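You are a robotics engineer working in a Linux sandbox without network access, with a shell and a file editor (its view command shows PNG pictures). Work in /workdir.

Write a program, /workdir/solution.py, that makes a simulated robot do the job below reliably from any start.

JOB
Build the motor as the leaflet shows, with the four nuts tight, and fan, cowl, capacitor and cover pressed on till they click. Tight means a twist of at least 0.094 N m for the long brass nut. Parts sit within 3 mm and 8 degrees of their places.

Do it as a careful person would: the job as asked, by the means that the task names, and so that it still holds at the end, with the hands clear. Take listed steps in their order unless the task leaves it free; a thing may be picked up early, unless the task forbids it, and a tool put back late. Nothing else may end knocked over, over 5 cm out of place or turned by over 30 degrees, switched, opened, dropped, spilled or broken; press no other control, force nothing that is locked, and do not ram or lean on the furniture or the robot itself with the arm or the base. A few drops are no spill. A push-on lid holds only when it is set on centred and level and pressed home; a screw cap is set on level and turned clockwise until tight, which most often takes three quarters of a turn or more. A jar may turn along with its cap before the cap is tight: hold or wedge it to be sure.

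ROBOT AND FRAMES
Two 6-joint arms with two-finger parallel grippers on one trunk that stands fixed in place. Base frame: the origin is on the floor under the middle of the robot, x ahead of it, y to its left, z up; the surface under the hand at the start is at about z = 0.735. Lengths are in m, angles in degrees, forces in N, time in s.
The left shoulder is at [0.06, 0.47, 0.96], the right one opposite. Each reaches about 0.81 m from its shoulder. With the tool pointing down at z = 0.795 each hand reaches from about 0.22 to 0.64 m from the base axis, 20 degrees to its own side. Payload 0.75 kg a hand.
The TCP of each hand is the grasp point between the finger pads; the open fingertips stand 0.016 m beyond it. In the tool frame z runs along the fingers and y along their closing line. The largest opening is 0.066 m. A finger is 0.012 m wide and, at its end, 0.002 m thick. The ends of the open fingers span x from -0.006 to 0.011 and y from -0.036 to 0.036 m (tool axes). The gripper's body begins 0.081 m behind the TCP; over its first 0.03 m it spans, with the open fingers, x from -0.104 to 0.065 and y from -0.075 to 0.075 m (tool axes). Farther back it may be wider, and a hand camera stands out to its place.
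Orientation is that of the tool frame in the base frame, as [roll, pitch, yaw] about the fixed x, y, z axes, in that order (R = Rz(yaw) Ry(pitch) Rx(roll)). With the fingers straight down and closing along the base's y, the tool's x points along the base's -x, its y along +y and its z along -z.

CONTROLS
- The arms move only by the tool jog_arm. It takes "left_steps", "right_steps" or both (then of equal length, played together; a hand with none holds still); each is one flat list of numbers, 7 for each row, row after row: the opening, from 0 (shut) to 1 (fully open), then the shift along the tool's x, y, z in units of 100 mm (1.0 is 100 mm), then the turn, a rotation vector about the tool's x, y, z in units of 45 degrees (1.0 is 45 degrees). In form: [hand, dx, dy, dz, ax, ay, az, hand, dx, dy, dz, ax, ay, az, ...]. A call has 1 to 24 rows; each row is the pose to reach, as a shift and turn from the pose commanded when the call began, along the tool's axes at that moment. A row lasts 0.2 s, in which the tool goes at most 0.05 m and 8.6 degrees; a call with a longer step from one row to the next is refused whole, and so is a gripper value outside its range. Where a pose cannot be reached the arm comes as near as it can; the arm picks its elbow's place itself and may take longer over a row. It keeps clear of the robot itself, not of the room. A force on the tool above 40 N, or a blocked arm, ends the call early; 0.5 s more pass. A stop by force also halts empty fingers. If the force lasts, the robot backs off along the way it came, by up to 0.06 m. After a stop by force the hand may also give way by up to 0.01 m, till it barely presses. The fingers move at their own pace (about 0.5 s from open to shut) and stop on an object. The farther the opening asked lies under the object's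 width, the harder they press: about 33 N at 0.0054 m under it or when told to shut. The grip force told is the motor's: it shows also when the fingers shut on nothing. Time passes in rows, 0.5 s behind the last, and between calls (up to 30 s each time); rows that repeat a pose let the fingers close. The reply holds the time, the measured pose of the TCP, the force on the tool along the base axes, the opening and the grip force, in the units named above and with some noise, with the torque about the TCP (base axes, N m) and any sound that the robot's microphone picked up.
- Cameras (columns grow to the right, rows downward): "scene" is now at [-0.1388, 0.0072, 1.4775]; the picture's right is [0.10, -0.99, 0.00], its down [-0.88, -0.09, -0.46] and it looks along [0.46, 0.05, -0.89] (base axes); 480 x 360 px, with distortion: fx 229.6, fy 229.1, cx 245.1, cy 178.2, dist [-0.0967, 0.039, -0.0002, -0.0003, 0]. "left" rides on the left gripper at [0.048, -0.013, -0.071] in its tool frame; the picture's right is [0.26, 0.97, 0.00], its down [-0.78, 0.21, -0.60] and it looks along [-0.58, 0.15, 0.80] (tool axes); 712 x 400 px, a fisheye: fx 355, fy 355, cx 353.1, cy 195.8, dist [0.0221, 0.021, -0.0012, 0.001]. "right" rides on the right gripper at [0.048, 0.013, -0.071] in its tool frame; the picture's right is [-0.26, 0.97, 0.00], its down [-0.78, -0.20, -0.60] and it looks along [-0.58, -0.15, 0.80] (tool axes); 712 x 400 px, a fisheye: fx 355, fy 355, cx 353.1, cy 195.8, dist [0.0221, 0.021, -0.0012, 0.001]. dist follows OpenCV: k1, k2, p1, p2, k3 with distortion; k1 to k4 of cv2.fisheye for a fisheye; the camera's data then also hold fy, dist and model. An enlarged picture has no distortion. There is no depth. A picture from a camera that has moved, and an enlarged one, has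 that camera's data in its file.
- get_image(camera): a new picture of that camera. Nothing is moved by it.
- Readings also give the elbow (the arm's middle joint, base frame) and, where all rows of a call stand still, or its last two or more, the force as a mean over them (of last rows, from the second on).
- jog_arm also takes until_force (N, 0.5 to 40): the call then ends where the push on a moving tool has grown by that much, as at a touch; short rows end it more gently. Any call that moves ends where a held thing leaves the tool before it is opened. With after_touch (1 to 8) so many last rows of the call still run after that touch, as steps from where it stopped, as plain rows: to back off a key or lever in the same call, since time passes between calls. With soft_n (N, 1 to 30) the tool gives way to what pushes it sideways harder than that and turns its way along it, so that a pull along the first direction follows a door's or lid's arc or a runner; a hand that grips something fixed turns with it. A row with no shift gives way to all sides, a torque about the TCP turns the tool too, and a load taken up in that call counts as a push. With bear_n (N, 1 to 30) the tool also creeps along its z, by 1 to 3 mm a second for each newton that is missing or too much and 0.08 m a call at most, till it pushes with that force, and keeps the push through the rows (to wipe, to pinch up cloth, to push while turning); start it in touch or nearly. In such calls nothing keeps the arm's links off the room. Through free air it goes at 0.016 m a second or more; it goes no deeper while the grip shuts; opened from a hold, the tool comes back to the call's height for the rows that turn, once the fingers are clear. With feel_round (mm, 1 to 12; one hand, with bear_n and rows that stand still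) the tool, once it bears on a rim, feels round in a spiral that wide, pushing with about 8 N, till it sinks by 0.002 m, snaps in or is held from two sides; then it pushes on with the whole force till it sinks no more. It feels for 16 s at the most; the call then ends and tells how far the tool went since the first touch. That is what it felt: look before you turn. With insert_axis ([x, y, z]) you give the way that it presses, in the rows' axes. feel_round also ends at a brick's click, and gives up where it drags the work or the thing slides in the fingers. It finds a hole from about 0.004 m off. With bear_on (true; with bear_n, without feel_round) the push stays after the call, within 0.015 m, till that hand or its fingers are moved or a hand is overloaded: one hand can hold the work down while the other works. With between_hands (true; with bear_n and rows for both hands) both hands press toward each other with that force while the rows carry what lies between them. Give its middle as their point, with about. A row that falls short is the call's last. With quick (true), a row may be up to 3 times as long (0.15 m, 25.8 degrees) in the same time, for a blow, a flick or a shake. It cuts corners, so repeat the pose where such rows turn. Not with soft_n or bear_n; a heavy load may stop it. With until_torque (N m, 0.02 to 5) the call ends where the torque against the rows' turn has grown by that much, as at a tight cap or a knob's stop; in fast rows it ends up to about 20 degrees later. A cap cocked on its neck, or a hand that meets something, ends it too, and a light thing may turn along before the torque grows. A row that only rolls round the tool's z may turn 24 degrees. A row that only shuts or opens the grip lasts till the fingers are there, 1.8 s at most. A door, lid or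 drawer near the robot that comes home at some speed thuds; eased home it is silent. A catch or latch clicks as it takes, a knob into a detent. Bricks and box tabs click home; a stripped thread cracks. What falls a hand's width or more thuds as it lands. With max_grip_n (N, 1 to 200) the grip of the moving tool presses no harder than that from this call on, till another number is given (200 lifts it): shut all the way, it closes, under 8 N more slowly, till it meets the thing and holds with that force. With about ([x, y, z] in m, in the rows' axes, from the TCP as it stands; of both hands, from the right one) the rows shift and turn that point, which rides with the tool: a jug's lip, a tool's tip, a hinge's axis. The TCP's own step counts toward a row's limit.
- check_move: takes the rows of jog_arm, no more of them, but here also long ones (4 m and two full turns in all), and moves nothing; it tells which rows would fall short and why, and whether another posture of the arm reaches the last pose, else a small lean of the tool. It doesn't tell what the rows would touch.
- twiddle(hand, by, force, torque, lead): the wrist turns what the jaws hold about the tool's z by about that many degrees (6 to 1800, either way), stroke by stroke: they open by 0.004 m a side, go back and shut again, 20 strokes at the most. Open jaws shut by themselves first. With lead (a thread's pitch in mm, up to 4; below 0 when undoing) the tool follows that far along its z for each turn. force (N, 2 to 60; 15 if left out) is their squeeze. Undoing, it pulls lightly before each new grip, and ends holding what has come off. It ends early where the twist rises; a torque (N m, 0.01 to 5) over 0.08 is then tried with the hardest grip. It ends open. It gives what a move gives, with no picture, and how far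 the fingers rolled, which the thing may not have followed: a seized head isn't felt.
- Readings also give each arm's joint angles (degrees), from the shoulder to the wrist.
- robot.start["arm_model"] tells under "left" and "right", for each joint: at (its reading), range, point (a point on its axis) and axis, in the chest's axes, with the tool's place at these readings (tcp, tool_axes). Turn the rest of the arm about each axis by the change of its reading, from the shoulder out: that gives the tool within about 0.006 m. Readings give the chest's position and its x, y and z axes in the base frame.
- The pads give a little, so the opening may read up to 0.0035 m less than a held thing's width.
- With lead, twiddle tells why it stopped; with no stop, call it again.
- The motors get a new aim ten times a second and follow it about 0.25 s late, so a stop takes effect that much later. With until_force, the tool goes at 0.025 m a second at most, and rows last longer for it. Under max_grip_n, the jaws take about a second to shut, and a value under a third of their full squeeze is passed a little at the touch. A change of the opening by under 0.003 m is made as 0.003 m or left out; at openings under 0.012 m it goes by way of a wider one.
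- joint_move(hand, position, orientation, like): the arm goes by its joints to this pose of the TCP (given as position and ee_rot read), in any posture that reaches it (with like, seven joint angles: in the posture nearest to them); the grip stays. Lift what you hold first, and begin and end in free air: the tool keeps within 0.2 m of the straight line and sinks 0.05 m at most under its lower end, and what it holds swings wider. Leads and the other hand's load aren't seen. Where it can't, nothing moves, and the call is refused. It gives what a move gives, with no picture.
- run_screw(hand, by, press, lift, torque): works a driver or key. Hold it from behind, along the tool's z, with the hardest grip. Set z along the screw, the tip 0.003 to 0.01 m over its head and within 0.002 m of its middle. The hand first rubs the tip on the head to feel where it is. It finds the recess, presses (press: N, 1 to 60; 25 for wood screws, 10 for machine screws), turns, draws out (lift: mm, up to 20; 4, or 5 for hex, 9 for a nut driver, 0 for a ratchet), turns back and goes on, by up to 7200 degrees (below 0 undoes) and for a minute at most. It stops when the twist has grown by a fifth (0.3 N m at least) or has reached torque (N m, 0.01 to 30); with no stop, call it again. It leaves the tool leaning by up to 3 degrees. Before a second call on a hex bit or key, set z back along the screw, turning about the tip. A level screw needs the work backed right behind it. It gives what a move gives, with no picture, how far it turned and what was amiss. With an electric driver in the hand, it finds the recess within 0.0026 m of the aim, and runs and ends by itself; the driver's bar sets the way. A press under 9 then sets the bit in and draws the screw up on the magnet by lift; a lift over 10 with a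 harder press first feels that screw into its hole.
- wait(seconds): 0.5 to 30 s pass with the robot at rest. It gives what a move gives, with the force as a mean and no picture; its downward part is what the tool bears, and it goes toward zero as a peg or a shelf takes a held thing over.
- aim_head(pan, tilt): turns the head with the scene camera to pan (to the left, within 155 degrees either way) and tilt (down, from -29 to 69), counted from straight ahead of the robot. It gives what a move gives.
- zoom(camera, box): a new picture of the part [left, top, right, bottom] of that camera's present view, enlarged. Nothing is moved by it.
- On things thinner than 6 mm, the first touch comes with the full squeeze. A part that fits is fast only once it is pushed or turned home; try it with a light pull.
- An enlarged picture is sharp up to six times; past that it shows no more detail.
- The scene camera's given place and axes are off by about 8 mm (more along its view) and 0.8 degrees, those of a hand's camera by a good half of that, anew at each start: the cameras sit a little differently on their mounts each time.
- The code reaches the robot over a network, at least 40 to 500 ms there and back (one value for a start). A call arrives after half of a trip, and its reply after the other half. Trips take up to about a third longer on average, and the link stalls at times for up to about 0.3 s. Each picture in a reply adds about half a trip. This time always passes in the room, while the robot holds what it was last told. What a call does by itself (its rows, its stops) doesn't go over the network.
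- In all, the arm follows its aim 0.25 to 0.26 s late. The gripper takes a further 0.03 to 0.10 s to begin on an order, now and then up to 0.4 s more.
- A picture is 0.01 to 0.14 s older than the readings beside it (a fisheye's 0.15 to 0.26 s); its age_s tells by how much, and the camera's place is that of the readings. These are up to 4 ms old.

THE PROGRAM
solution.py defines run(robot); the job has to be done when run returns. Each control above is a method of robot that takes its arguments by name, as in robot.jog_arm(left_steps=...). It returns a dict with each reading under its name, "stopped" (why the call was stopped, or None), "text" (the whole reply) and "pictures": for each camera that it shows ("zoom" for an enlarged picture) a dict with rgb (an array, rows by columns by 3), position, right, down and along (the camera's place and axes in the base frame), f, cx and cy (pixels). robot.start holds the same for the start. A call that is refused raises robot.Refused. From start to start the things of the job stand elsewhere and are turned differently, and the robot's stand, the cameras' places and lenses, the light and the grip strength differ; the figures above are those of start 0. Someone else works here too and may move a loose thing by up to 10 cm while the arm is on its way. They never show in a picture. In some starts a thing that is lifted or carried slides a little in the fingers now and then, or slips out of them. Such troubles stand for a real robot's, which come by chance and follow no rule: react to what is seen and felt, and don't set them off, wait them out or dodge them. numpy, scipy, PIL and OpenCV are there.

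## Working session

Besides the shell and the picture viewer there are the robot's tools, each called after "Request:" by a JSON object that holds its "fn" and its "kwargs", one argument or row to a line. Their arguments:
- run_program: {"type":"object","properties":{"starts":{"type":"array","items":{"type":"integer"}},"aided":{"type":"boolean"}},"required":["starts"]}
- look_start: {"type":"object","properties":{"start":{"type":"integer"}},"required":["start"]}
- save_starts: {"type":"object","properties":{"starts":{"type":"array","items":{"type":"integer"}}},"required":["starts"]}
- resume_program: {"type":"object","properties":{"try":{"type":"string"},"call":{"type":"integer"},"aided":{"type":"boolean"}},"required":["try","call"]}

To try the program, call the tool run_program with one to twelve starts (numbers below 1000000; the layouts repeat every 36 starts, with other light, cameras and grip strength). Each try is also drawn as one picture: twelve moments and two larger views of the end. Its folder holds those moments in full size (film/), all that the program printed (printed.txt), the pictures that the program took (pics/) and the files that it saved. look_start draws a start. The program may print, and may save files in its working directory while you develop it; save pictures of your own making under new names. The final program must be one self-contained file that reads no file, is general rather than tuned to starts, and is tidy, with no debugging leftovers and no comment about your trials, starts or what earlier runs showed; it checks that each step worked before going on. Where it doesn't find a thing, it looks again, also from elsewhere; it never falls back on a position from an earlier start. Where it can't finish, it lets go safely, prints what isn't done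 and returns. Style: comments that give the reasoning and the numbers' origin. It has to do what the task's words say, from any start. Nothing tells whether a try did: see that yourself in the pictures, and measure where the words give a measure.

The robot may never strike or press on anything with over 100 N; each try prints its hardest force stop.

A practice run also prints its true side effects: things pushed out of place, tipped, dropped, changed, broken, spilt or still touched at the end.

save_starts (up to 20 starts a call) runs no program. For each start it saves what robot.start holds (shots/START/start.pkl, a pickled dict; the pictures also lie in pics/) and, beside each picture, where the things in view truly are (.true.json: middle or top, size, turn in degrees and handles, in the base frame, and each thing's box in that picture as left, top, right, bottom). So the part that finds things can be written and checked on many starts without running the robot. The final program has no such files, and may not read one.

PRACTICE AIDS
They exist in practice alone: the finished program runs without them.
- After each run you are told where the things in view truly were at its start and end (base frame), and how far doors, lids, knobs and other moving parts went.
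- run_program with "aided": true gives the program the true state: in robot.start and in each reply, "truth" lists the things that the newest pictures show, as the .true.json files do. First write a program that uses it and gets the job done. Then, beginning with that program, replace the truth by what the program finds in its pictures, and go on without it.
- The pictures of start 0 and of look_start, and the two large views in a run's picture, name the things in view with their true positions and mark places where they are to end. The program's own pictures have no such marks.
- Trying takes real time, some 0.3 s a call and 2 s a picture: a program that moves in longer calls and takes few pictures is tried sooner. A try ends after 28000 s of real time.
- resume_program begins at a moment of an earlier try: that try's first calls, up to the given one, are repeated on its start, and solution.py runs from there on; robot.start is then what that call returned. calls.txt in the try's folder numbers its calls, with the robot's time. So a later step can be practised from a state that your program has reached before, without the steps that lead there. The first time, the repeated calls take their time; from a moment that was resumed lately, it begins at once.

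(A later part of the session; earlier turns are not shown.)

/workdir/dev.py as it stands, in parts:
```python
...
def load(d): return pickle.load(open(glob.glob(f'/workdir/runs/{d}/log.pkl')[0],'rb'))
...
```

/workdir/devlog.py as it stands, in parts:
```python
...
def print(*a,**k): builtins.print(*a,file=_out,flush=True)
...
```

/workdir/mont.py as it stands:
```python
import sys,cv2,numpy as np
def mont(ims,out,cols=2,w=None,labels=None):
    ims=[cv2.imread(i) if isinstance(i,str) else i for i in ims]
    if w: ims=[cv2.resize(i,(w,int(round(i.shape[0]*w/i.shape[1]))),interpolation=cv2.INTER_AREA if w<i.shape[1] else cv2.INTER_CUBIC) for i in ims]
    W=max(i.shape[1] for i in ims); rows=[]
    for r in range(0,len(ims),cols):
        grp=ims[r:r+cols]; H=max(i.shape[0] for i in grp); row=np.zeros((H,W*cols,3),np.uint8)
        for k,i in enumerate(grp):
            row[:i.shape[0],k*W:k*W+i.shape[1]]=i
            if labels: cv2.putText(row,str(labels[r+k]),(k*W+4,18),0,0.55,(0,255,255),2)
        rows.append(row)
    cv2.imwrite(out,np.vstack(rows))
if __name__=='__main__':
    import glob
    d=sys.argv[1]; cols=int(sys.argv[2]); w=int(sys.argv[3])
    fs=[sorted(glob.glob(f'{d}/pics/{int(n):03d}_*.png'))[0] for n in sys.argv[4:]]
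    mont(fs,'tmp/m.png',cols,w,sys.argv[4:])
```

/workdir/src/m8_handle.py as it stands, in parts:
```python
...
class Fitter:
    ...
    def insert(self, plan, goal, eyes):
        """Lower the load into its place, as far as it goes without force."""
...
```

```bash
cd /workdir; for s in 10 14 16 19; do echo == $s; cat runs/016_start$s/out.txt | cut -c1-175 | grep -v "align\|^cal" | awk '/stroke/{n++; if(n%6 && n<36) next} {print}' | sed -n '/^[0-9]* nut /,$p' | head -48; done; grep -c . runs/016_start1/out.txt; tail -12 runs/016_start1/out.txt | cut -c1-200
```

```text
== 10
10 nut left lean 20 heading -15 cost 1.1 t 500
   measure 0.97 [-0.48 -0.56 -0.27] [-0.17 -0.01 -0.92] at [-171.77   15.17   -0.27] tilt 0.2
   at grasp [ 0.85  0.45 -0.01] [0.13 0.12 0.09]
   width 12.0 force 33.1
   measure 0.75 [0.89 0.21 0.11] [ 0.3  -1.22  2.45] at [ 30.5   28.34 161.6 ] tilt 1.5
   measure 0.92 [-0.17 -0.08 -0.02] [ 0.12  0.54 -0.51] at [ 27.73  27.54 133.13] tilt 0.7
    sink [ 28.22  28.   128.54] short 1.4 [-0.2, 0.0, 2.1]
    sink [ 27.97  28.11 127.04] short 0.5 [-0.4, 0.2, 5.8]
   measure 0.89 [ 0.19 -0.03  0.05] [-0.56 -0.16  0.39] at [ 28.19  27.97 127.09] tilt 0.6
    stroke t 592 w 12.0 f 33 [-0.01  0.11 -1.39] [ 0.04  0.07 -0.06] roll 0.11 [-5.5, 3.5, -0.4] [0.05, -0.07, 0.07] 
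   measure 0.90 [ 0.18  0.01 -1.62] [-0.57  0.21  0.01] at [ 28.18  28.01 125.47] tilt 0.6
    stroke t 624 w 12.0 f 33 [-0.1  -0.98 -1.02] [-0.05  0.04 -0.36] roll 0.35 [-5.5, 4.2, -0.1] [0.04, -0.12, 0.03] 
    stroke t 656 w 12.0 f 33 [-0.2   0.02 -0.52] [ 0.02  0.15 -0.29] roll 0.32 [-4.9, 3.6, -0.8] [0.11, -0.07, 0.06] 
   measure 0.88 [ 0.15  0.01 -1.71] [-0.73 -0.08  0.68] at [ 28.15  28.01 123.76] tilt 0.7
    stroke t 688 w 12.0 f 33 [-0.28  0.03 -0.83] [-0.15  0.01  0.05] roll 0.09 [-4.3, 1.8, -1.6] [0.1, -0.11, 0.07] 
    stroke t 720 w 12.0 f 33 [-0.88  1.23 -1.43] [-0.1   0.22 -0.32] roll 0.62 [-4.0, 2.9, -1.4] [-0.02, -0.17, 0.06] 
   measure 0.98 [ 0.18  0.2  -1.74] [-0.25 -0.17  0.73] at [ 28.18  28.2  122.02] tilt 0.3
    stroke t 752 w 12.0 f 33 [-0.77 -0.46 -0.74] [-0.1   0.22 -0.41] roll 0.48 [-4.4, 4.2, 0.2] [0.08, 0.02, 0.1] 
    stroke t 757 w 12.0 f 33 [-0.77  0.44 -0.34] [-0.03 -0.05 -0.1 ] roll 0.20 [-4.8, 2.2, -0.9] [0.05, -0.12, 0.09] 
    stroke t 763 w 12.0 f 33 [-0.97 -0.16 -0.54] [-0.05  0.04 -0.24] roll 0.29 [-3.5, 3.1, 0.2] [0.1, 0.03, 0.08] 
    stroke t 768 w 12.0 f 33 [-0.87 -0.06 -1.34] [ 0.22  0.2  -0.38] roll 0.27 [-3.8, 4.4, -0.5] [0.06, -0.01, 0.1] 
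    stroke t 773 w 12.5 f 32 [-0.97  0.54 -2.14] [ 0.43 -0.22 -0.99] roll 0.94 [-5.4, 3.7, 0.4] [-0.03, -0.07, 0.27] 
    stroke t 778 w 12.3 f 33 [-0.97  0.84 -2.04] [ 0.07 -0.03 -0.9 ] roll 1.14 [-4.2, 3.5, 0.7] [0.0, 0.01, 0.26] 
   measure 0.72 [-0.01 -0.56 -1.83] [ 0.18 -0.16  0.99] at [ 27.99  27.44 120.19] tilt 0.2
    stroke t 784 w 12.3 f 33 [-1.17  0.24 -0.94] [ 0.12  0.18 -0.08] roll 0.03 [-4.3, 4.6, 0.0] [0.0, 0.0, -0.03] 
    stroke t 790 w 13.0 f 33 [-0.87 -0.46 -0.94] [ 0.14  0.09 -0.34] roll 0.23 [-5.1, 3.8, -0.8] [0.02, 0.02, -0.01] 
    stroke t 795 w 13.8 f 33 [-1.17  0.54 -1.14] [ 0.36  0.05 -0.7 ] roll 0.60 [-3.7, 3.0, 0.3] [-0.01, 0.01, 0.19] 
    stroke t 800 w 13.5 f 33 [-1.17  0.24 -1.14] [ 0.19 -0.09 -0.77] roll 0.78 [-4.7, 2.8, -2.1] [-0.04, 0.1, 0.28] 
    stroke t 805 w 13.5 f 33 [-0.77 -0.96 -0.24] [ 0.12 -0.21 -0.83] roll 0.73 [-4.6, 2.1, -1.2] [-0.01, 0.01, 0.3] 
    stroke t 811 w 13.0 f 33 [-1.07  0.34 -1.34] [ 0.43 -0.22 -0.89] roll 0.77 [-4.4, 2.4, -0.2] [0.01, -0.01, 0.29] 
    stroke t 816 w 12.5 f 33 [-0.87 -0.56 -1.04] [ 0.04 -0.32 -0.9 ] roll 0.96 [-5.2, 3.2, -0.8] [-0.02, -0.05, 0.35] 
   measure 0.41 [ 0.05 -0.1   0.37] [-0.1   3.24 -4.23] at [ 28.05  27.9  122.02] tilt 3.2
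  => gap None
14 slinger ring left lean 20 heading -45 cost 0.7 t 820
   measure 0.75 [ 0.52  0.08 -0.01] [-0.05 -0.05 -0.  ] at [ 84.83 279.96   5.99] tilt 0.1
   at grasp [-0.18  1.24  0.11] [0.23 0.13 0.02]
   width 19.2 force 9.7
   measure 0.85 [ 0.49 -0.27 -0.25] [ 1.01  1.21 -0.  ] at [  0.56  -1.97 171.59] tilt 1.8
   measure 0.84 [-0.16 -0.03  0.11] [0.04 0.15 0.  ] at [ -0.18   0.34 146.2 ] tilt 0.2
    sink [  1.19  -0.2  142.69] short 2.5 [1.5, 0.8, 3.2]
    sink [  1.45  -0.01 135.5 ] short 1.3 [1.5, 0.0, 1.6]
    sink [  1.98  -0.23 132.78] short 3.3 [-0.9, 1.4, 5.6]
   measure 0.88 [-0.26  0.03 -0.1 ] [0.18 1.6  0.  ] at [ -1.02  -0.18 169.83] tilt 1.9
   measure 0.74 [ 0.15 -0.07  0.09] [-0.42  0.34  0.  ] at [  0.84  -0.74 147.82] tilt 0.5
   measure 0.70 [-0.15  0.18  0.05] [ 0.02  0.07 -0.  ] at [  0.25  -0.22 146.84] tilt 0.1
    sink [  1.24   0.17 141.53] short 0.7 [1.9, -1.5, 2.0]
    sink [  1.33   0.09 136.02] short 0.5 [0.7, -1.5, 1.5]
    sink [  1.6   -0.19 133.21] short 3.2 [-1.0, 0.9, 5.3]
== 14
10 nut left lean 20 heading -22 cost 0.8 t 528
   measure 0.84 [-0.27 -0.15 -0.35] [ 0.03  0.09 -0.25] at [-157.65  -59.02   -0.35] tilt 0.1
   at grasp [-0.33  0.3  -0.37] [-0.39 -0.04  0.04]
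   width 12.2 force 33.2
   measure 0.79 [ 0.72 -0.37  0.35] [-0.06 -0.68  1.02] at [ 29.65  26.59 163.48] tilt 0.9
   measure 0.83 [ 0.15 -0.02  0.05] [ 0.48 -0.46  0.13] at [ 28.14  27.57 133.87] tilt 0.8
    sink [ 29.8   25.49 131.9 ] short 4.0 [0.8, -1.0, 3.2]
    sink [ 31.06  24.74 131.51] short 8.4 [1.2, -1.5, 8.9]
   measure 0.89 [ 0.23 -0.3  -4.34] [-0.45 -0.06 -0.1 ] at [ 28.23  27.7  127.17] tilt 0.5
    stroke t 613 w 12.2 f 34 [-0.36  1.1  -0.06] [ 0.18  0.01 -0.2 ] roll 0.21 [-4.8, 4.1, -0.4] [0.0, -0.13, 0.06] 
   measure 0.83 [ 0.31 -0.06 -1.84] [-0.36 -0.    0.52] at [ 28.31  27.94 125.32] tilt 0.4
    stroke t 646 w 12.2 f 34 [-0.57  1.31 -0.8 ] [ 0.07  0.19 -0.27] roll 0.43 [-5.4, 4.9, -0.6] [-0.02, 0.02, 0.09] 
    stroke t 678 w 12.2 f 33 [-0.87  1.21 -0.3 ] [ 0.17  0.11 -0.34] roll 0.39 [-3.1, 2.4, 0.0] [-0.02, -0.09, 0.05] 
   measure 0.85 [ 0.46 -0.05 -1.68] [-0.27 -0.06 -0.59] at [ 28.46  27.95 123.64] tilt 0.3
    stroke t 710 w 12.2 f 33 [-0.98 -0.38 -0.49] [ 0.08  0.01 -0.11] roll 0.01 [-5.5, 5.9, 0.2] [0.04, -0.09, 0.04] 
    stroke t 742 w 12.2 f 34 [-1.28  0.42 -0.89] [ 0.35  0.41 -0.44] roll 0.32 [-3.5, 3.2, -0.6] [-0.08, -0.05, 0.08] 
   measure 0.89 [ 0.44 -0.04 -1.63] [-0.23  0.16  1.11] at [ 28.44  27.96 122.01] tilt 0.3
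    stroke t 775 w 12.2 f 33 [-1.39  0.03 -0.67] [ 0.17  0.11 -0.25] roll 0.15 [-4.1, 3.7, 0.0] [0.09, 0.01, 0.08] 
    stroke t 780 w 11.9 f 33 [-1.09 -1.07  0.13] [-0.03  0.09 -0.35] roll 0.25 [-4.7, 4.4, 0.7] [0.06, 0.06, 0.08] 
    stroke t 786 w 12.2 f 33 [-1.29 -0.27 -0.57] [ 0.06  0.2  -0.58] roll 0.57 [-3.7, 4.1, 0.0] [0.08, 0.06, 0.06] 
    stroke t 791 w 12.2 f 33 [-1.39 -0.07 -0.97] [ 0.28  0.03 -0.92] roll 0.82 [-4.3, 2.9, -1.0] [0.01, 0.03, 0.28] 
    stroke t 796 w 13.5 f 33 [-1.49 -0.07 -0.47] [ 0.17  0.11 -0.65] roll 0.57 [-3.4, 3.9, 0.3] [0.0, -0.05, 0.1] 
    stroke t 802 w 13.5 f 33 [-1.49 -0.57 -0.67] [ 0.27  0.12 -0.65] roll 0.46 [-4.7, 4.8, 0.2] [-0.05, 0.03, 0.23] 
   measure 0.41 [ 0.57  0.46 -1.94] [-0.69  0.76 -0.14] at [ 28.57  28.46 120.07] tilt 1.0
    stroke t 808 w 12.9 f 33 [-1.39 -0.07 -0.17] [ 0.36  0.22 -0.88] roll 0.71 [-4.7, 4.7, 0.7] [-0.02, -0.08, 0.31] 
    stroke t 814 w 12.2 f 33 [-1.59  0.33 -0.87] [ 0.49 -0.05 -0.49] roll 0.21 [-4.4, 3.8, -0.1] [-0.09, -0.16, 0.29] 
    stroke t 819 w 12.2 f 33 [-1.69  0.43 -1.17] [ 0.37  0.13 -0.55] roll 0.40 [-3.8, 2.6, 0.2] [0.01, -0.02, 0.22] 
    stroke t 824 w 12.2 f 33 [-1.29 -0.57 -0.37] [ 0.17  0.11 -0.35] roll 0.18 [-4.2, 5.6, 0.2] [0.04, -0.07, 0.06] 
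    stroke t 830 w 13.2 f 33 [-1.79 -0.27 -1.07] [ 0.16  0.2  -0.38] roll 0.27 [-3.5, 3.7, -0.4] [-0.06, -0.04, 0.01] 
    stroke t 835 w 13.5 f 33 [-1.29 -0.27 -0.17] [ 0.26  0.31 -0.32] roll 0.13 [-4.5, 4.3, -0.8] [0.01, 0.0, 0.15] 
    stroke t 840 w 13.5 f 33 [-1.39 -0.27 -0.57] [ 0.16  0.21 -0.68] roll 0.61 [-4.2, 4.0, -0.5] [-0.04, -0.01, 0.14] 
   measure 0.34 [0.86 0.64 2.5 ] [-0.83 -0.53 -0.48] at [ 28.86  28.64 124.15] tilt 1.0
  => gap None
14 slinger ring left lean 20 heading -53 cost 0.9 t 844
   measure 0.78 [ 0.43 -0.46 -0.27] [-0.02 -0.03 -0.  ] at [ 83.93 279.86   5.73] tilt 0.0
   at grasp [-0.22 -0.53  0.93] [0.05 0.11 0.08]
   width 19.1 force 9.6
   measure 0.71 [ 0.24 -0.37  0.23] [-0.1  -0.34 -0.  ] at [ -1.84  -2.12 174.31] tilt 0.6
   measure 0.83 [-0.12  0.41 -0.07] [0.54 1.66 0.  ] at [ -0.63   0.16 146.38] tilt 1.8
    sink [  0.98   0.25 143.15] short 2.8 [-0.2, 1.3, 2.1]
    sink [  1.56   0.62 135.55] short 1.2 [0.9, -0.8, 0.3]
    sink [  1.97  -0.05 132.24] short 2.7 [0.4, 0.6, 5.1]
    sink [  2.3   -0.81 130.62] short 6.1 [-0.3, -0.6, 10.8]
   measure 0.67 [-0.57 -0.22  0.65] [-2.21 -0.03 -0.  ] at [ -0.81  -1.35 171.58] tilt 2.1
   measure 0.81 [ 0.69 -0.06 -0.37] [-0.26 -0.34 -0.  ] at [  0.56  -0.03 145.81] tilt 0.5
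    sink [  1.78  -0.48 143.  ] short 3.2 [0.7, 0.2, 2.9]
    sink [  2.07  -0.51 135.  ] short 1.2 [0.2, -1.2, 1.7]
    sink [  2.66  -1.21 132.1 ] short 3.1 [0.7, -2.1, 6.2]
== 16
12 nut right lean 10 heading 75 cost 0.2 t 552
   measure 0.73 [ 0.12 -0.23 -0.21] [-0.08 -0.12  0.31] at [  95.51 -139.7    -0.21] tilt 0.1
   at grasp [ 0.28 -0.36 -0.59] [ 0.08 -0.13 -0.1 ]
   width 12.2 force 33.0
   measure 0.79 [ 0.53  1.35 -0.45] [-0.16  0.5   1.08] at [-27.7  -26.29 158.87] tilt 0.6
   measure 0.72 [ 0.57 -0.4  -0.48] [ 0.7  -1.53 -1.05] at [-27.49 -28.06 135.  ] tilt 1.9
    sink [-26.91 -27.71 129.  ] short -0.0 [-0.3, 1.3, 1.6]
    sink [-27.  -28.  127.4] short 0.4 [0.7, 0.2, 1.5]
   measure 0.74 [ 0.57 -0.29 -1.  ] [ 0.56 -0.13  0.54] at [-27.43 -28.29 126.4 ] tilt 0.6
    stroke t 626 w 12.2 f 33 [ 0.11  0.3  -0.15] [ 0.09  0.04 -0.21] roll 0.19 [-4.6, -5.8, -1.2] [0.06, 0.08, 0.05] 
   measure 0.86 [ 0.31 -0.33 -1.37] [0.14 0.22 0.25] at [-27.69 -28.33 125.03] tilt 0.3
    stroke t 660 w 12.2 f 33 [-0.59  0.3  -0.61] [-0.09 -0.01 -0.15] roll 0.27 [-4.5, -5.5, 0.0] [0.01, 0.03, 0.06] 
    stroke t 695 w 12.2 f 33 [-1.99 -0.2  -0.71] [ 0.03 -0.08 -0.13] roll 0.37 [-3.5, -3.9, 0.1] [0.09, 0.03, 0.05] 
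   measure 0.75 [-0.62  0.14 -1.06] [-0.52 -0.84  0.05] at [-28.62 -27.86 123.97] tilt 1.0
    stroke t 730 w 12.2 f 33 [ 0.21  0.39 -0.18] [ 0.03 -0.08 -0.53] roll 0.61 [-4.7, -5.9, -0.3] [0.03, -0.08, 0.03] 
    stroke t 766 w 12.2 f 33 [-0.19  0.19 -0.18] [-0.03  0.11 -0.33] roll 0.33 [-2.6, -3.6, -0.9] [0.14, 0.0, 0.04] 
   measure 0.88 [-0.78  0.16 -2.32] [-0.27  0.52 -0.25] at [-28.78 -27.84 121.65] tilt 0.6
    stroke t 801 w 12.2 f 32 [-0.59  0.08 -0.49] [ 0.07  0.14 -0.1 ] roll 0.09 [-3.6, -4.2, -0.1] [0.14, -0.01, 0.04] 
    stroke t 806 w 12.2 f 33 [-0.89 -0.02  0.01] [-0.06 -0.11 -0.44] roll 0.63 [-3.0, -5.2, -0.4] [0.09, -0.05, 0.06] 
    stroke t 812 w 12.2 f 33 [-0.69  0.08  0.21] [-0.12  0.08 -0.44] roll 0.52 [-3.6, -4.0, -0.3] [0.01, 0.04, 0.07] 
    stroke t 818 w 12.2 f 33 [-0.39  0.18 -0.39] [-0.09 -0.01 -0.64] roll 0.77 [-3.2, -4.6, 0.1] [0.02, 0.06, 0.19] 
    stroke t 824 w 13.2 f 33 [-0.19  0.18  0.11] [ 0.16  0.17 -0.89] roll 0.84 [-4.4, -5.8, 0.3] [0.05, 0.01, 0.31] 
    stroke t 830 w 12.2 f 33 [-0.89 -0.12  0.31] [ 0.13  0.27 -0.59] roll 0.52 [-3.7, -5.6, -0.2] [0.11, -0.06, 0.22] 
   measure 0.83 [ 0.31 -0.16 -1.5 ] [0.53 0.8  5.18] at [-27.69 -28.16 120.15] tilt 1.0
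    stroke t 836 w 13.9 f 33 [-0.49  0.08 -0.79] [ 0.19  0.07 -0.49] roll 0.50 [-4.9, -5.4, 0.3] [0.01, -0.03, 0.09] 
   measure 0.67 [-0.56  0.44 -0.74] [  1.28   1.97 -11.32] at [-28.56 -27.56 120.91] tilt 2.3
  => gap -0.7
14 slinger ring left lean 40 heading -53 cost 3.2 t 841
   measure 0.79 [ 0.18 -1.13 -0.28] [ 0.01 -0.03  0.  ] at [ 85.17 280.04   5.72] tilt 0.0
   at grasp [ 0.16 -0.24  0.64] [-0.06  0.21  0.24]
   width 18.8 force 10.3
   measure 0.83 [ 0.46 -1.08 -0.23] [-0.11 -0.02  0.  ] at [ -0.65  -3.49 172.7 ] tilt 0.5
   measure 0.75 [0.12 0.37 0.05] [ 0.56 -0.25 -0.  ] at [  0.28   0.16 147.39] tilt 0.5
    sink [  0.4   -0.65 142.39] short 1.0 [-0.7, -0.2, 1.5]
    sink [  0.08  -0.42 136.58] short 0.2 [0.0, -0.4, 2.0]
    sink [  0.59  -1.13 132.9 ] short 2.3 [-1.6, 0.6, 3.7]
    sink [  1.14  -1.47 132.41] short 5.2 [-2.9, 3.9, 7.8]
   measure 0.82 [ 0.14  0.24 -0.04] [-0.03  0.32 -0.  ] at [  0.32   0.86 168.25] tilt 0.6
   measure 0.73 [ 0.04 -0.06  0.21] [ 0.28 -0.11 -0.  ] at [ -0.33  -0.02 146.97] tilt 0.2
    sink [  0.15  -1.12 142.89] short 1.9 [-0.2, 1.2, 1.7]
    sink [  0.09  -0.81 135.9 ] short -1.0 [0.9, -0.4, 1.2]
    sink [  0.79  -1.1  132.81] short 2.9 [-1.1, 2.0, 4.0]
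    sink [  1.17  -1.85 132.52] short 8.2 [-4.7, 5.0, 7.4]
   measure 0.74 [-0.26 -0.85  0.8 ] [-0.07  0.79  0.  ] at [ -0.6   -0.   169.67] tilt 0.7
   measure 0.84 [-0.19  1.07 -0.95] [ 0.88 -0.05  0.  ] at [ -0.38   1.51 144.55] tilt 0.8
   measure 0.77 [ 0.21 -0.2   0.02] [-0.14 -0.    0.  ] at [  0.07   0.1  145.79] tilt 0.3
    sink [  0.34  -0.65 142.31] short 2.5 [-0.1, -0.9, 2.3]
    sink [  0.09  -0.68 137.12] short 3.3 [0.7, -1.0, 1.9]
== 19
173
    ~~~~~~~~~~^^^^^^^^^^^^^^^^^^^^^^^^^
  File "solution.py", line 741, in drive
    raise Trouble(f"the {self.side} arm was stopped: {stopped}")
<run_path>.Trouble: the left arm was stopped: stopped in row 3 (left hand): the held thing left the tool; the commanded pose is now the measured one

old)
    ~~~~~~~~~~^^^^^^^^^^^^^^^^^^^^^^^^^
  File "solution.py", line 741, in drive
    raise Trouble(f"the {self.side} arm was stopped: {stopped}")
<run_path>.Trouble: the left arm was stopped: stopped in row 3 (left hand): the held thing left the tool; the commanded pose is now the measured one

calls 288 real 712 cpu 28
```

```bash
cd /workdir; grep -h "  ! " runs/01[4-6]*/out.txt | cut -c1-150 | sort | uniq -c | sort -rn | head -20; grep -n -B6 -A3 "TROUBLE" runs/016_start19/out.txt | cut -c1-200 | head -50; grep -n "TROUBLE" runs/01[4-6]*/out.txt | cut -c1-150; cat runs/016_start19/printed.txt | tail -5 | cut -c1-300
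```

```text
    114    ! jog_arm  {"left joints allow a turn about the tool's z of": [170.0, -170.0]}
     57    ! jog_arm  {"left joints allow a turn about the tool's z of": [190.0, -150.0]}
      6    ! jog_arm {'heard': 'snap'}
      6    ! get_image {'taken': ''}
      2    ! jog_arm {'heard': 'thud'}
      1    ! jog_arm {'stopped in row 4 (left hand)': 'the held thing left the tool; the commanded pose is now the measured one'}
      1    ! jog_arm {'stopped in row 3 (left hand)': 'the held thing left the tool; the commanded pose is now the measured one'}
      1    ! jog_arm {'heard': 'thud', 'stopped in row 4 (right hand)': 'the held thing left the tool; the commanded pose is now the measured one'}
      1    ! jog_arm {'heard': 'pop'}
39-   measure 0.73 [-0.15 -0.49 -0.54] [ 0.27  0.75 -0.  ] at [-1.5  -1.1  78.47] tilt 0.9
40-    align 0.81 [0.37 0.3  0.29]
41-    align 0.80 [0.13 0.4  0.2 ]
42-   measure 0.76 [ 0.11  0.33 -0.38] [-0.09 -0.9  -0.  ] at [ 0.27 -0.02 53.57] tilt 0.8
43-    sink [ 0.33  0.5  48.27] short 0.7 [-0.7, 0.2, 2.0]
44-   ! jog_arm {'stopped in row 4 (left hand)': 'the held thing left the tool; the commanded pose is now the measured one'}
45:TROUBLE the left arm was stopped: stopped in row 4 (left hand): the held thing left the tool; the commanded pose is now the measured one
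46-Traceback (most recent call last):
47-  File "solution.py", line 1472, in run
48-    try: main(robot)
runs/016_start0/out.txt:169:TROUBLE no clear way for the left hand
runs/016_start1/out.txt:142:TROUBLE the left arm was stopped: stopped in row 3 (left hand): the held thing left the tool; the commanded pose is now th
runs/016_start10/out.txt:282:TROUBLE the slinger ring does not go in
runs/016_start14/out.txt:296:TROUBLE the slinger ring does not go in
runs/016_start16/out.txt:315:TROUBLE the slinger ring does not go in
runs/016_start19/out.txt:45:TROUBLE the left arm was stopped: stopped in row 4 (left hand): the held thing left the tool; the commanded pose is now th
runs/016_start7/out.txt:175:TROUBLE out of the right arm's reach
runs/016_start7/out.txt:199:TROUBLE the fingers missed the fan
runs/016_start7/out.txt:230:TROUBLE the right arm was stopped: stopped in row 4 (right hand): the held thing left the tool; the commanded pose is now 
  File "solution.py", line 741, in drive
    raise Trouble(f"the {self.side} arm was stopped: {stopped}")
<run_path>.Trouble: the left arm was stopped: stopped in row 4 (left hand): the held thing left the tool; the commanded pose is now the measured one

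calls 104 real 285 cpu 16
```

```bash
cd /workdir; cat > tmp/q1.py <<'E'
import sys; sys.path.insert(0,'/workdir')
from dev import *
log,notes=load('016_start19')
for m,k,r in log[-9:]:
    print(m,r.get('time_s'),r.get('left_position'),r.get('left_gripper_width'),r.get('left_finger_force'),r.get('left_contact_force'),r.get('stopped'),r.get('heard'))
print(log[-1][2]['text'][:1500])
for d in glob.glob('runs/01[4-6]_*'):
    log,notes=pickle.load(open(d+'/log.pkl','rb'))
    for i,(m,k,r) in enumerate(log):
        if r.get('heard') or r.get('stopped'): print(d,i,m,r.get('time_s'),r.get('heard'),r.get('stopped'))
E
python3 tmp/q1.py
```

```text
jog_arm 165.8 [0.4448, -0.0954, 0.8444] 0.0244 19.2 [-2.5, 5.8, 0.4] None None
jog_arm 167.5 [0.4467, -0.094, 0.8344] 0.0244 19.2 [0.7, -0.5, 1.6] None None
jog_arm 169.5 [0.4472, -0.0913, 0.8189] 0.0244 19.4 [0.5, -1.1, 1.4] None None
zoom None None None None None None None
zoom None None None None None None None
jog_arm 171.6 [0.4473, -0.0907, 0.8136] 0.0244 19.2 [-0.7, 0.2, 2.0] None None
jog_arm 173.1 [0.4473, -0.0912, 0.8129] 0.0317 5.2 [0.2, -0.6, 1.5] None None
wait 174.2 [0.4472, -0.0911, 0.8125] 0.0317 5.2 [0.0, -0.2, 0.9] None None
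jog_arm 175.4 [0.4463, -0.0917, 0.8275] 0.0304 0.0 [0.1, 0.4, -1.7] stopped in row 4 (left hand): the held thing left the tool; the commanded pose is now the measured one None
time_s: 175.4
left_position: [0.4463, -0.0917, 0.8275]
left_ee_rot: [179.4, 39.7, 135.1]
left_contact_force: [0.1, 0.4, -1.7]
left_ft_torque: [-0.07, -0.03, 0.0]
left_gripper_width: 0.0304
left_finger_force: 0.0
left_joint angles: [58.1, 53.8, 0.0, 57.3, -17.5, 31.2, 25.3]
left_elbow: [0.2069, 0.235, 1.0889]
right_position: [0.488, -0.2313, 0.9319]
right_ee_rot: [-179.3, 6.3, -71.8]
right_contact_force: [-2.4, -1.3, -0.3]
right_ft_torque: [-0.01, 0.03, -0.02]
right_gripper_width: 0.066
right_finger_force: 0.1
right_joint angles: [26.7, 27.6, 0.0, 75.5, 6.3, 75.3, -83.1]
right_elbow: [0.2309, -0.384, 1.1981]
left joints allow a turn about the tool's z of: [200.0, -150.0]
chest position: [0.0001, -0.0, 0.96]
chest axes: [[1.0, 0.0, 0.0], [0.0, 1.0, 0.0], [0.0, 0.0, 1.0]]
head pan, tilt: [-10.6, 49.0]
stopped in row 4 (left hand): the held thing left the tool; the commanded pose is now the measured one
runs/014_start14 75 jog_arm 127.7 None stopped in row 4 (right hand): the held thing left the tool; the commanded pose is now the measured one
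runs/016_start10 492 jog_arm 945.3 thud None
runs/016_start10 532 jog_arm 1010.0 snap None
runs/016_start10 599 jog_arm 1110.6 snap None
runs/016_start10 601 jog_arm 1113.5 pop None
runs/016_start10 621 jog_arm 1142.7 snap None
runs/014_start1 364 jog_arm 586.5 thud None
runs/016_start14 544 jog_arm 1043.4 snap None
runs/016_start16 545 wait 957.7 thud None
runs/016_start16 546 jog_arm 962.8 thud None
runs/016_start16 591 jog_arm 1028.4 snap None
runs/016_start7 515 jog_arm 988.7 thud stopped in row 4 (right hand): the held thing left the tool; the commanded pose is now the measured one
runs/014_start0 74 jog_arm 155.8 None stopped in row 5 (left hand): the force on the tool passed its limit at 43 N (the readings are from after the stop); the commanded pose is now the measured one
runs/016_start0 80 jog_arm 161.8 snap None
runs/016_start1 287 jog_arm 438.3 None stopped in row 3 (left hand): the held thing left the tool; the commanded pose is now the measured one
runs/016_start19 103 jog_arm 175.4 None stopped in row 4 (left hand): the held thing left the tool; the commanded pose is now the measured one
```

```bash
cd /workdir; cat > tmp/q2.py <<'E'
import glob,pickle,re,collections
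C=collections.Counter(); ex={}
for d in sorted(glob.glob('runs/0*')):
    try: L=pickle.load(open(d+'/log.pkl','rb'))
    except Exception as e: continue
    log=L[0] if isinstance(L,tuple) else L
    for x in log:
        r=x[2]
        for l in (r.get('text') or '').split('\n'):
            k=re.sub(r'[-\d.]+','#',l)[:70].replace('left','S').replace('right','S')
            C[k]+=1; ex.setdefault(k,(d,x[0],l[:330],r.get('stopped')))
for k,n in C.most_common():
    if n<400: print(n,ex[k])
E
python3 tmp/q2.py | cut -c1-520 | head -50
```

```text
137 ('runs/004_start0', 'get_image', 'taken', None)
37 ('runs/010_start4', 'jog_arm', 'stops so far: 1', 'stopped in row 5 (left hand): the arm was blocked; the commanded pose is now the measured one')
20 ('runs/006_start0', 'check_move', 'every row is in reach', None)
6 ('runs/016_start0', 'jog_arm', 'heard: snap', None)
5 ('runs/010_start4', 'jog_arm', 'stopped in row 5 (left hand): the arm was blocked; the commanded pose is now the measured one', 'stopped in row 5 (left hand): the arm was blocked; the commanded pose is now the measured one')
5 ('runs/014_start1', 'jog_arm', 'heard: thud', None)
3 ('runs/005_start0', 'jog_arm', 'right hand out of reach, approached as far as the arm can: row 3 (row 3: joint 6 at its end (1 is at the shoulder); short by 0.001 m and 6.0 degrees)', None)
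2 ('runs/014_start14', 'jog_arm', 'stopped in row 4 (right hand): the held thing left the tool; the commanded pose is now the measured one', 'stopped in row 4 (right hand): the held thing left the tool; the commanded pose is now the measured one')
2 ('runs/016_start1', 'jog_arm', 'stopped in row 3 (left hand): the held thing left the tool; the commanded pose is now the measured one', 'stopped in row 3 (left hand): the held thing left the tool; the commanded pose is now the measured one')
1 ('runs/011_start0', 'jog_arm', 'left hand out of reach, approached as far as the arm can: row 2 (row 2: joint 2 at its end (1 is at the shoulder); short by 0.007 m and 1.0 degrees)', None)
1 ('runs/014_start0', 'jog_arm', 'stops so far: 1, the hardest at 43 N', 'stopped in row 5 (left hand): the force on the tool passed its limit at 43 N (the readings are from after the stop); the commanded pose is now the measured one')
1 ('runs/014_start0', 'jog_arm', 'stopped in row 5 (left hand): the force on the tool passed its limit at 43 N (the readings are from after the stop); the commanded pose is now the measured one', 'stopped in row 5 (left hand): the force on the tool passed its limit at 43 N (the readings are from after the stop); the commanded pose is now the measured one')
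1 ('runs/016_start10', 'jog_arm', 'heard: pop', None)
```

```bash
cd /workdir; cat > tmp/q3.py <<'E'
import sys; sys.path.insert(0,'/workdir')
from dev import *
for d in ('005_start0','011_start0','010_start4'):
    L=pickle.load(open(f'runs/{d}/log.pkl','rb')); log=L[0] if isinstance(L,tuple) else L
    for i,(m,k,r) in enumerate(log):
        if 'out of reach' in r['text'] or r.get('stopped'):
            print(d,i,[l for l in r['text'].split('\n') if 'reach' in l or 'stop' in l])
E
python3 tmp/q3.py | cut -c1-600; grep -n "joint_move" exp*.py | cut -c1-220
```

```text
005_start0 11 ['right hand out of reach, approached as far as the arm can: row 3 (row 3: joint 6 at its end (1 is at the shoulder); short by 0.001 m and 6.0 degrees)']
005_start0 13 ['right hand out of reach, approached as far as the arm can: row 1 (row 1: joint 6 at its end (1 is at the shoulder); short by 0.001 m and 7.0 degrees)']
005_start0 18 ['right hand out of reach, approached as far as the arm can: row 2 (row 2: joint 5 at its end (1 is at the shoulder); short by 0.013 m and 8.0 degrees)']
011_start0 48 ['stops so far: 1', 'stopped in row 4 (left hand): the arm was blocked; the commanded pose is now the measured one']
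011_start0 57 ['stops so far: 2', 'stopped in row 5 (left hand): the arm was blocked; the commanded pose is now the measured one']
011_start0 66 ['stops so far: 3', 'stopped in row 7 (left hand): the arm was blocked; the commanded pose is now the measured one']
011_start0 75 ['stops so far: 4', 'stopped in row 7 (left hand): the arm was blocked; the commanded pose is now the measured one']
011_start0 77 ['left hand out of reach, approached as far as the arm can: row 2 (row 2: joint 2 at its end (1 is at the shoulder); short by 0.007 m and 1.0 degrees)', 'stops so far: 4']
010_start4 203 ['stops so far: 1', 'stopped in row 5 (left hand): the arm was blocked; the commanded pose is now the measured one']
exp1.py:6:        link.call('joint_move',hand=s,position=[float(x) for x in T[:3,3]],orientation=[float(x) for x in Rotation.from_matrix(T[:3,:3]).as_euler('xyz',degrees=True)]); arm.aim=q
exp10.py:6:        link.call('joint_move',hand=s,position=[float(x) for x in T[:3,3]],orientation=[float(x) for x in Rotation.from_matrix(T[:3,:3]).as_euler('xyz',degrees=True)]); arm.aim=q
exp2.py:5:        T=forward(s,q); link.call('joint_move',hand=s,position=[float(x) for x in T[:3,3]],orientation=[float(x) for x in Rotation.from_matrix(T[:3,:3]).as_euler('xyz',degrees=True)])
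exp3.py:6:        return link.call('joint_move',hand=s,position=[float(x) for x in T[:3,3]],orientation=[float(x) for x in Rotation.from_matrix(T[:3,:3]).as_euler('xyz',degrees=True)],like=[float(x) for x in (m*d[0],d[1]
exp6.py:5:        link.call('joint_move',hand=s,position=[float(x) for x in T[:3,3]],orientation=[float(x) for x in Rotation.from_matrix(T[:3,:3]).as_euler('xyz',degrees=True)]); arm.aim=q
exp7.py:5:        link.call('joint_move',hand=s,position=[float(x) for x in T[:3,3]],orientation=[float(x) for x in Rotation.from_matrix(T[:3,:3]).as_euler('xyz',degrees=True)]); arm.aim=q
exp8.py:5:        link.call('joint_move',hand=s,position=[float(x) for x in T[:3,3]],orientation=[float(x) for x in Rotation.from_matrix(T[:3,:3]).as_euler('xyz',degrees=True)]); arm.aim=q
```

```bash
cd /workdir; for s in 1 10 14 16; do echo == $s; cat runs/016_start$s/out.txt | cut -c1-150 | grep -v "align\|^cal" | sed -n '/^[0-9]* washer /,/=> gap/p' | head -24; done; for s in 10 16; do echo == $s; cat runs/016_start$s/out.txt | cut -c1-150 | grep -v "align\|^cal" | sed -n '/^15 fan /,$p' | head -42; done
```

```text
== 1
== 10
6 washer left lean 30 heading 7 cost 3.1 t 443
   measure 0.76 [ 0.95 -0.39 -0.24] [ 0.07  0.17 -0.  ] at [-129.82 -149.72    7.76] tilt 0.2
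   at grasp [-0.89  0.02 -0.  ] [-0.1  -0.13 -0.14]
   width 13.5 force 9.9
   measure 0.84 [ 0.92  0.23 -0.21] [-3.1  -0.66 -0.  ] at [ 30.07  28.93 159.8 ] tilt 2.9
   measure 0.94 [-0.13  0.41 -0.17] [ 0.16  1.24 -0.  ] at [ 28.57  28.5  135.78] tilt 1.0
    sink [ 27.83  28.65 129.77] short -0.0 [0.7, -1.1, 1.4]
    sink [ 27.93  27.97 126.25] short 0.3 [-0.3, -0.9, 1.4]
   measure 0.98 [-0.48 -0.7  -0.21] [-0.33  0.17 -0.  ] at [ 27.52  27.3  119.44] tilt 0.4
  => gap -0.2
== 14
6 washer right lean 30 heading 45 cost 2.0 t 470
   measure 0.83 [ 0.2   0.11 -0.29] [-0.08 -0.16 -0.  ] at [-129.8  -149.89    7.71] tilt 0.2
   at grasp [0.33 0.21 0.09] [ 0.16 -0.08 -0.03]
   width 14.2 force 9.6
   measure 0.66 [ 0.87 -0.38 -1.25] [ 1.66 -0.54  0.  ] at [ 29.37  27.94 158.41] tilt 1.5
   measure 0.70 [-0.71  0.58  0.11] [-0.42  0.8   0.  ] at [ 27.88  28.55 136.23] tilt 0.8
    sink [ 27.79  28.9  129.92] short -0.3 [0.9, 0.1, 2.9]
    sink [ 27.83  28.69 124.94] short -1.1 [0.1, -0.6, 1.9]
   measure 0.77 [-0.11  0.54 -0.32] [0.82 0.03 0.  ] at [ 27.89  28.54 119.33] tilt 0.8
  => gap -0.3
== 16
8 washer right lean 10 heading 45 cost 0.3 t 507
   measure 0.80 [ 0.16 -0.01 -0.16] [ 0.05  0.08 -0.  ] at [-130.47 -149.85    7.84] tilt 0.1
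   at grasp [-0.09 -0.15 -0.69] [ 0.07  0.2  -0.15]
   width 14.5 force 9.7
   measure 0.68 [0.19 0.   0.33] [ 0.12 -0.53 -0.  ] at [-27.44 -28.74 162.01] tilt 0.7
   measure 0.77 [-0.07  0.95 -0.79] [-0.8   1.27  0.01] at [-27.69 -27.21 134.84] tilt 1.2
    sink [-27.96 -27.07 130.43] short 1.6 [0.2, -0.8, 3.5]
    sink [-27.98 -27.16 123.73] short -2.3 [0.9, 0.8, 2.7]
   measure 0.73 [-0.58  0.05 -0.65] [ 0.79  0.78 -0.  ] at [-28.58 -27.95 119.  ] tilt 1.1
  => gap -0.6
== 10
15 fan right lean 35 heading 52 cost 2.2 t 948
   measure 0.63 [ 0.   -0.19 -0.45] [-0.   -0.02  0.19] at [ -19.09 -191.1    -0.45] tilt 0.0
   at grasp [-0.09 -0.48  0.09] [0.07 0.04 0.11]
   width 47.8 force 19.0
   measure 0.65 [ 2.06  1.6  -2.07] [ 0.   -0.11  0.21] at [  4.22   0.67 168.71] tilt 0.1
   measure 0.65 [-0.75 -0.09 -0.28] [-2.68  2.71  2.01] at [  0.16   0.27 145.5 ] tilt 3.8
    sink [  1.37   0.74 141.64] short 2.1 [0.4, 0.4, 4.7]
    sink [  1.82   0.92 141.17] short 5.5 [-0.8, -1.8, 6.8]
    press 6 [ -2.71  -5.14 140.67] [-0.8, 1.3, 4.2]
    press 12 [ -2.37  -5.18 139.98] [2.7, 3.0, 14.6]
    press 18 [ -2.37  -5.36 138.27] [1.4, 1.5, 16.4]
   ! jog_arm {'heard': 'snap'}
    press 24 [ -3.04  -6.76 132.03] [4.1, 5.7, 24.3]
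    press 28 [ -3.95  -7.57 130.02] [0.4, 0.3, 27.9]
   clicked False
   measure 0.40 [1.55 0.09 2.87] [-0.68 -1.2   1.43] at [  1.55   0.09 135.87] tilt 1.4
    press 6 [ -1.01   1.21 148.45] [-0.4, 0.1, 7.6]
    press 12 [ -0.93   1.22 148.05] [0.9, 2.7, 13.9]
    press 18 [ -0.95   1.07 147.94] [-0.4, -0.8, 18.0]
    press 24 [ -0.58   1.15 147.73] [4.8, 4.6, 27.4]
   tamp False
   measure 0.44 [ 1.74 -0.44  1.6 ] [-1.1  -1.46 -1.15] at [  1.74  -0.44 134.6 ] tilt 1.8
  => gap None
16 cowl right lean 40 heading 53 cost 2.6 t 1042
   measure 0.86 [-0.23  0.34 -0.44] [ 0.11 -0.03 -0.  ] at [  84.77 -217.66   -0.94] tilt 0.1
   at grasp [-0.58  0.39  0.12] [ 0.15  0.07 -0.15]
   width 58.7 force 19.6
   measure 0.78 [ 0.3  -0.03 -0.45] [-0.22  0.13  0.  ] at [  1.3   -4.34 172.36] tilt 0.4
   measure 0.72 [-0.22 -0.27  0.62] [-0.06  0.01 -0.  ] at [ -0.25  -0.18 150.49] tilt 0.0
    sink [ -0.84   0.43 145.69] short 1.2 [1.0, 1.3, 0.7]
    sink [ -0.07  -0.76 137.07] short -2.6 [0.7, 0.7, 1.3]
    sink [  0.06  -0.65 132.67] short 1.6 [1.3, 0.9, 0.5]
    sink [  0.64  -1.67 128.96] short 2.3 [0.9, 0.6, 1.2]
    sink [  2.04  -0.63 127.47] short 4.5 [-1.6, -1.2, 4.9]
    press 6 [  3.31   1.39 150.  ] [3.9, 2.9, 6.9]
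    press 12 [  3.81   2.09 147.79] [3.7, 3.0, 13.4]
    press 18 [  4.28   2.21 146.59] [3.2, 2.4, 19.0]
   ! jog_arm {'heard': 'snap'}
    press 24 [  1.02  -1.71 126.43] [4.7, 4.0, 19.0]
    press 30 [  1.1   -1.76 125.42] [2.6, 4.9, 31.9]
   ! jog_arm {'heard': 'pop'}
   clicked False
== 16
15 fan right lean 20 heading 45 cost 0.8 t 957
   ! jog_arm {'heard': 'thud'}
   measure 0.59 [-0.38 -0.12  0.05] [-0.03 -0.09 -0.11] at [-147.16  -29.12    0.05] tilt 0.1
   at grasp [-0.33 -0.68  0.16] [0.14 0.11 0.12]
   width 48.8 force 17.9
   measure 0.48 [ 0.85  0.6  -1.7 ] [ 0.18 -0.13  0.09] at [  0.4    0.96 169.46] tilt 0.1
   measure 0.63 [ 0.27 -0.18  0.18] [-0.36  0.34 -0.19] at [  0.49   0.57 145.74] tilt 0.4
    sink [  0.6   -0.08 141.16] short 1.4 [-0.3, 1.1, 3.8]
    sink [  2.49   1.12 139.84] short 4.7 [0.9, 0.3, 5.3]
    press 6 [ -1.95  -2.79 145.44] [-0.4, -0.7, 10.8]
    press 12 [ -3.68  -4.45 138.95] [-2.9, -2.5, 10.5]
    press 18 [ -6.15  -7.2  129.76] [0.1, -0.4, 16.0]
    press 24 [ -6.03  -7.39 129.67] [2.0, 1.8, 26.2]
   clicked False
   measure 0.60 [ 0.81 -0.64  1.39] [ 0.71 -0.54  1.54] at [  0.81  -0.64 134.39] tilt 0.9
    press 6 [  1.06   0.05 148.92] [-0.5, -1.4, 10.1]
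    press 12 [  0.91  -0.09 148.83] [-1.5, -1.1, 13.0]
   ! jog_arm {'heard': 'snap'}
    press 18 [  1.06  -0.19 147.73] [-1.2, -1.6, 18.6]
    press 24 [  1.06  -0.29 147.63] [2.2, 0.1, 26.1]
   tamp False
   measure 0.59 [ 0.36 -0.62  0.35] [ 0.68 -0.69 -0.21] at [  0.36  -0.62 133.35] tilt 1.0
  => gap 0.3
   ! get_image {'taken': ''}
no cowl
   ! get_image {'taken': ''}
no capacitor
```

```bash
cd /workdir; cat runs/016_start7/out.txt | cut -c1-150 | grep -v "align\|^cal" | sed -n '/^[0-9]* washer /,/^10 nut/p' | head -50;  cat runs/016_start1/out.txt | cut -c1-150 | grep -v "align\|^cal" | grep -B22 TROUBLE | head -30; grep -h "washer" runs/015*/out.txt | head; sed -n '/^16 cowl/,$p' runs/016_start14/out.txt | grep -v align | cut -c1-150 | head -30
```

```text
6 washer right lean 40 heading 45 cost 2.9 t 693
   measure 0.74 [-0.93  0.31 -0.34] [-0.14 -0.27 -0.  ] at [-128.76 -197.73    7.66] tilt 0.3
   at grasp [-0.15  0.19 -0.41] [-0.08 -0.13  0.17]
   width 13.4 force 10.0
   measure 0.67 [1.03 1.65 1.16] [-0.36  0.01 -0.  ] at [ 28.82  28.81 161.47] tilt 0.5
   measure 0.84 [ 1.45  0.99 -1.11] [ 0.5  -0.18  0.  ] at [ 29.43  29.51 133.37] tilt 0.4
   measure 0.80 [ 0.15  0.14 -0.02] [ 0.16 -0.03  0.  ] at [ 28.99  27.81 135.03] tilt 0.4
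    sink [ 29.69  27.62 131.05] short 2.0 [1.9, 0.5, 2.9]
    sink [ 31.09  28.3  129.76] short 3.8 [1.4, 0.6, 4.9]
    sink [ 30.99  28.27 128.33] short 6.1 [-0.1, -0.8, 4.7]
    sink [ 29.17  28.36 121.35] short 1.4 [-1.6, -1.1, 6.2]
   measure 0.42 [-1.42  0.7  10.19] [1.47 2.18 0.  ] at [ 26.58  28.7  129.84] tilt 2.6
  => gap None
10 nut right lean 45 heading 68 cost 4.2 t 782
   measure 0.72 [-0.09  0.15 -0.08] [ 0.11  0.51 -0.  ] at [ -0.09   0.15 103.12] tilt 0.5
  => gap -0.1
5 top end shield left lean 20 heading -68 cost 0.9 t 359
   measure 0.77 [ 0.29 -0.37 -0.34] [-0.05  0.21  0.  ] at [143.47 174.71  -0.34] tilt 0.2
   at grasp [ 0.71 -0.28 -0.72] [ 0.03 -0.03 -0.26]
   width 52.2 force 33.0
   measure 0.75 [ 0.62 -0.76 -0.07] [-0.03 -0.26 -0.38] at [  0.33   1.64 158.72] tilt 0.7
   measure 0.73 [ 0.41  0.18 -0.23] [-0.03 -0.05  0.04] at [  0.28  -0.16 137.19] tilt 0.1
    sink [  0.48  -0.75 132.78] short 1.6 [0.1, 0.7, -0.2]
    sink [ -0.41  -0.52 125.17] short -1.6 [0.8, -0.6, 0.6]
    sink [ -0.75  -0.19 120.27] short 1.1 [0.1, -1.3, 0.3]
    sink [  0.05  -0.27 114.07] short -0.2 [0.3, -0.1, 0.9]
    sink [ -0.32  -0.12 107.14] short -0.9 [-1.8, 0.5, 1.2]
    sink [  0.18  -0.41 106.45] short 3.3 [-1.6, 1.8, 6.9]
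   measure 0.75 [-0.   -0.36  0.21] [-0.46 -0.23 -0.05] at [  0.18   1.21 157.98] tilt 0.2
   measure 0.56 [ 0.45  0.47 -0.4 ] [ 0.55  0.15 -0.19] at [  0.07   0.21 136.17] tilt 0.5
    sink [ -0.64  -0.01 130.36] short 0.2 [0.3, -0.4, 0.8]
    sink [ -0.14  -0.3  124.14] short -0.2 [0.1, 0.9, -0.1]
    sink [  0.56  -0.78 120.45] short 2.3 [0.6, 0.2, 0.7]
    sink [  1.28  -0.52 119.86] short 5.4 [-1.7, 1.8, 10.9]
   measure 0.17 [2.13 0.73 5.53] [ 0.24 -0.16 -0.17] at [  3.28   1.78 163.6 ] tilt 0.9
   ! jog_arm {'stopped in row 3 (left hand)': 'the held thing left the tool; the commanded pose is now the measured one'}
TROUBLE the left arm was stopped: stopped in row 3 (left hand): the held thing left the tool; the commanded pose is now the measured one
```

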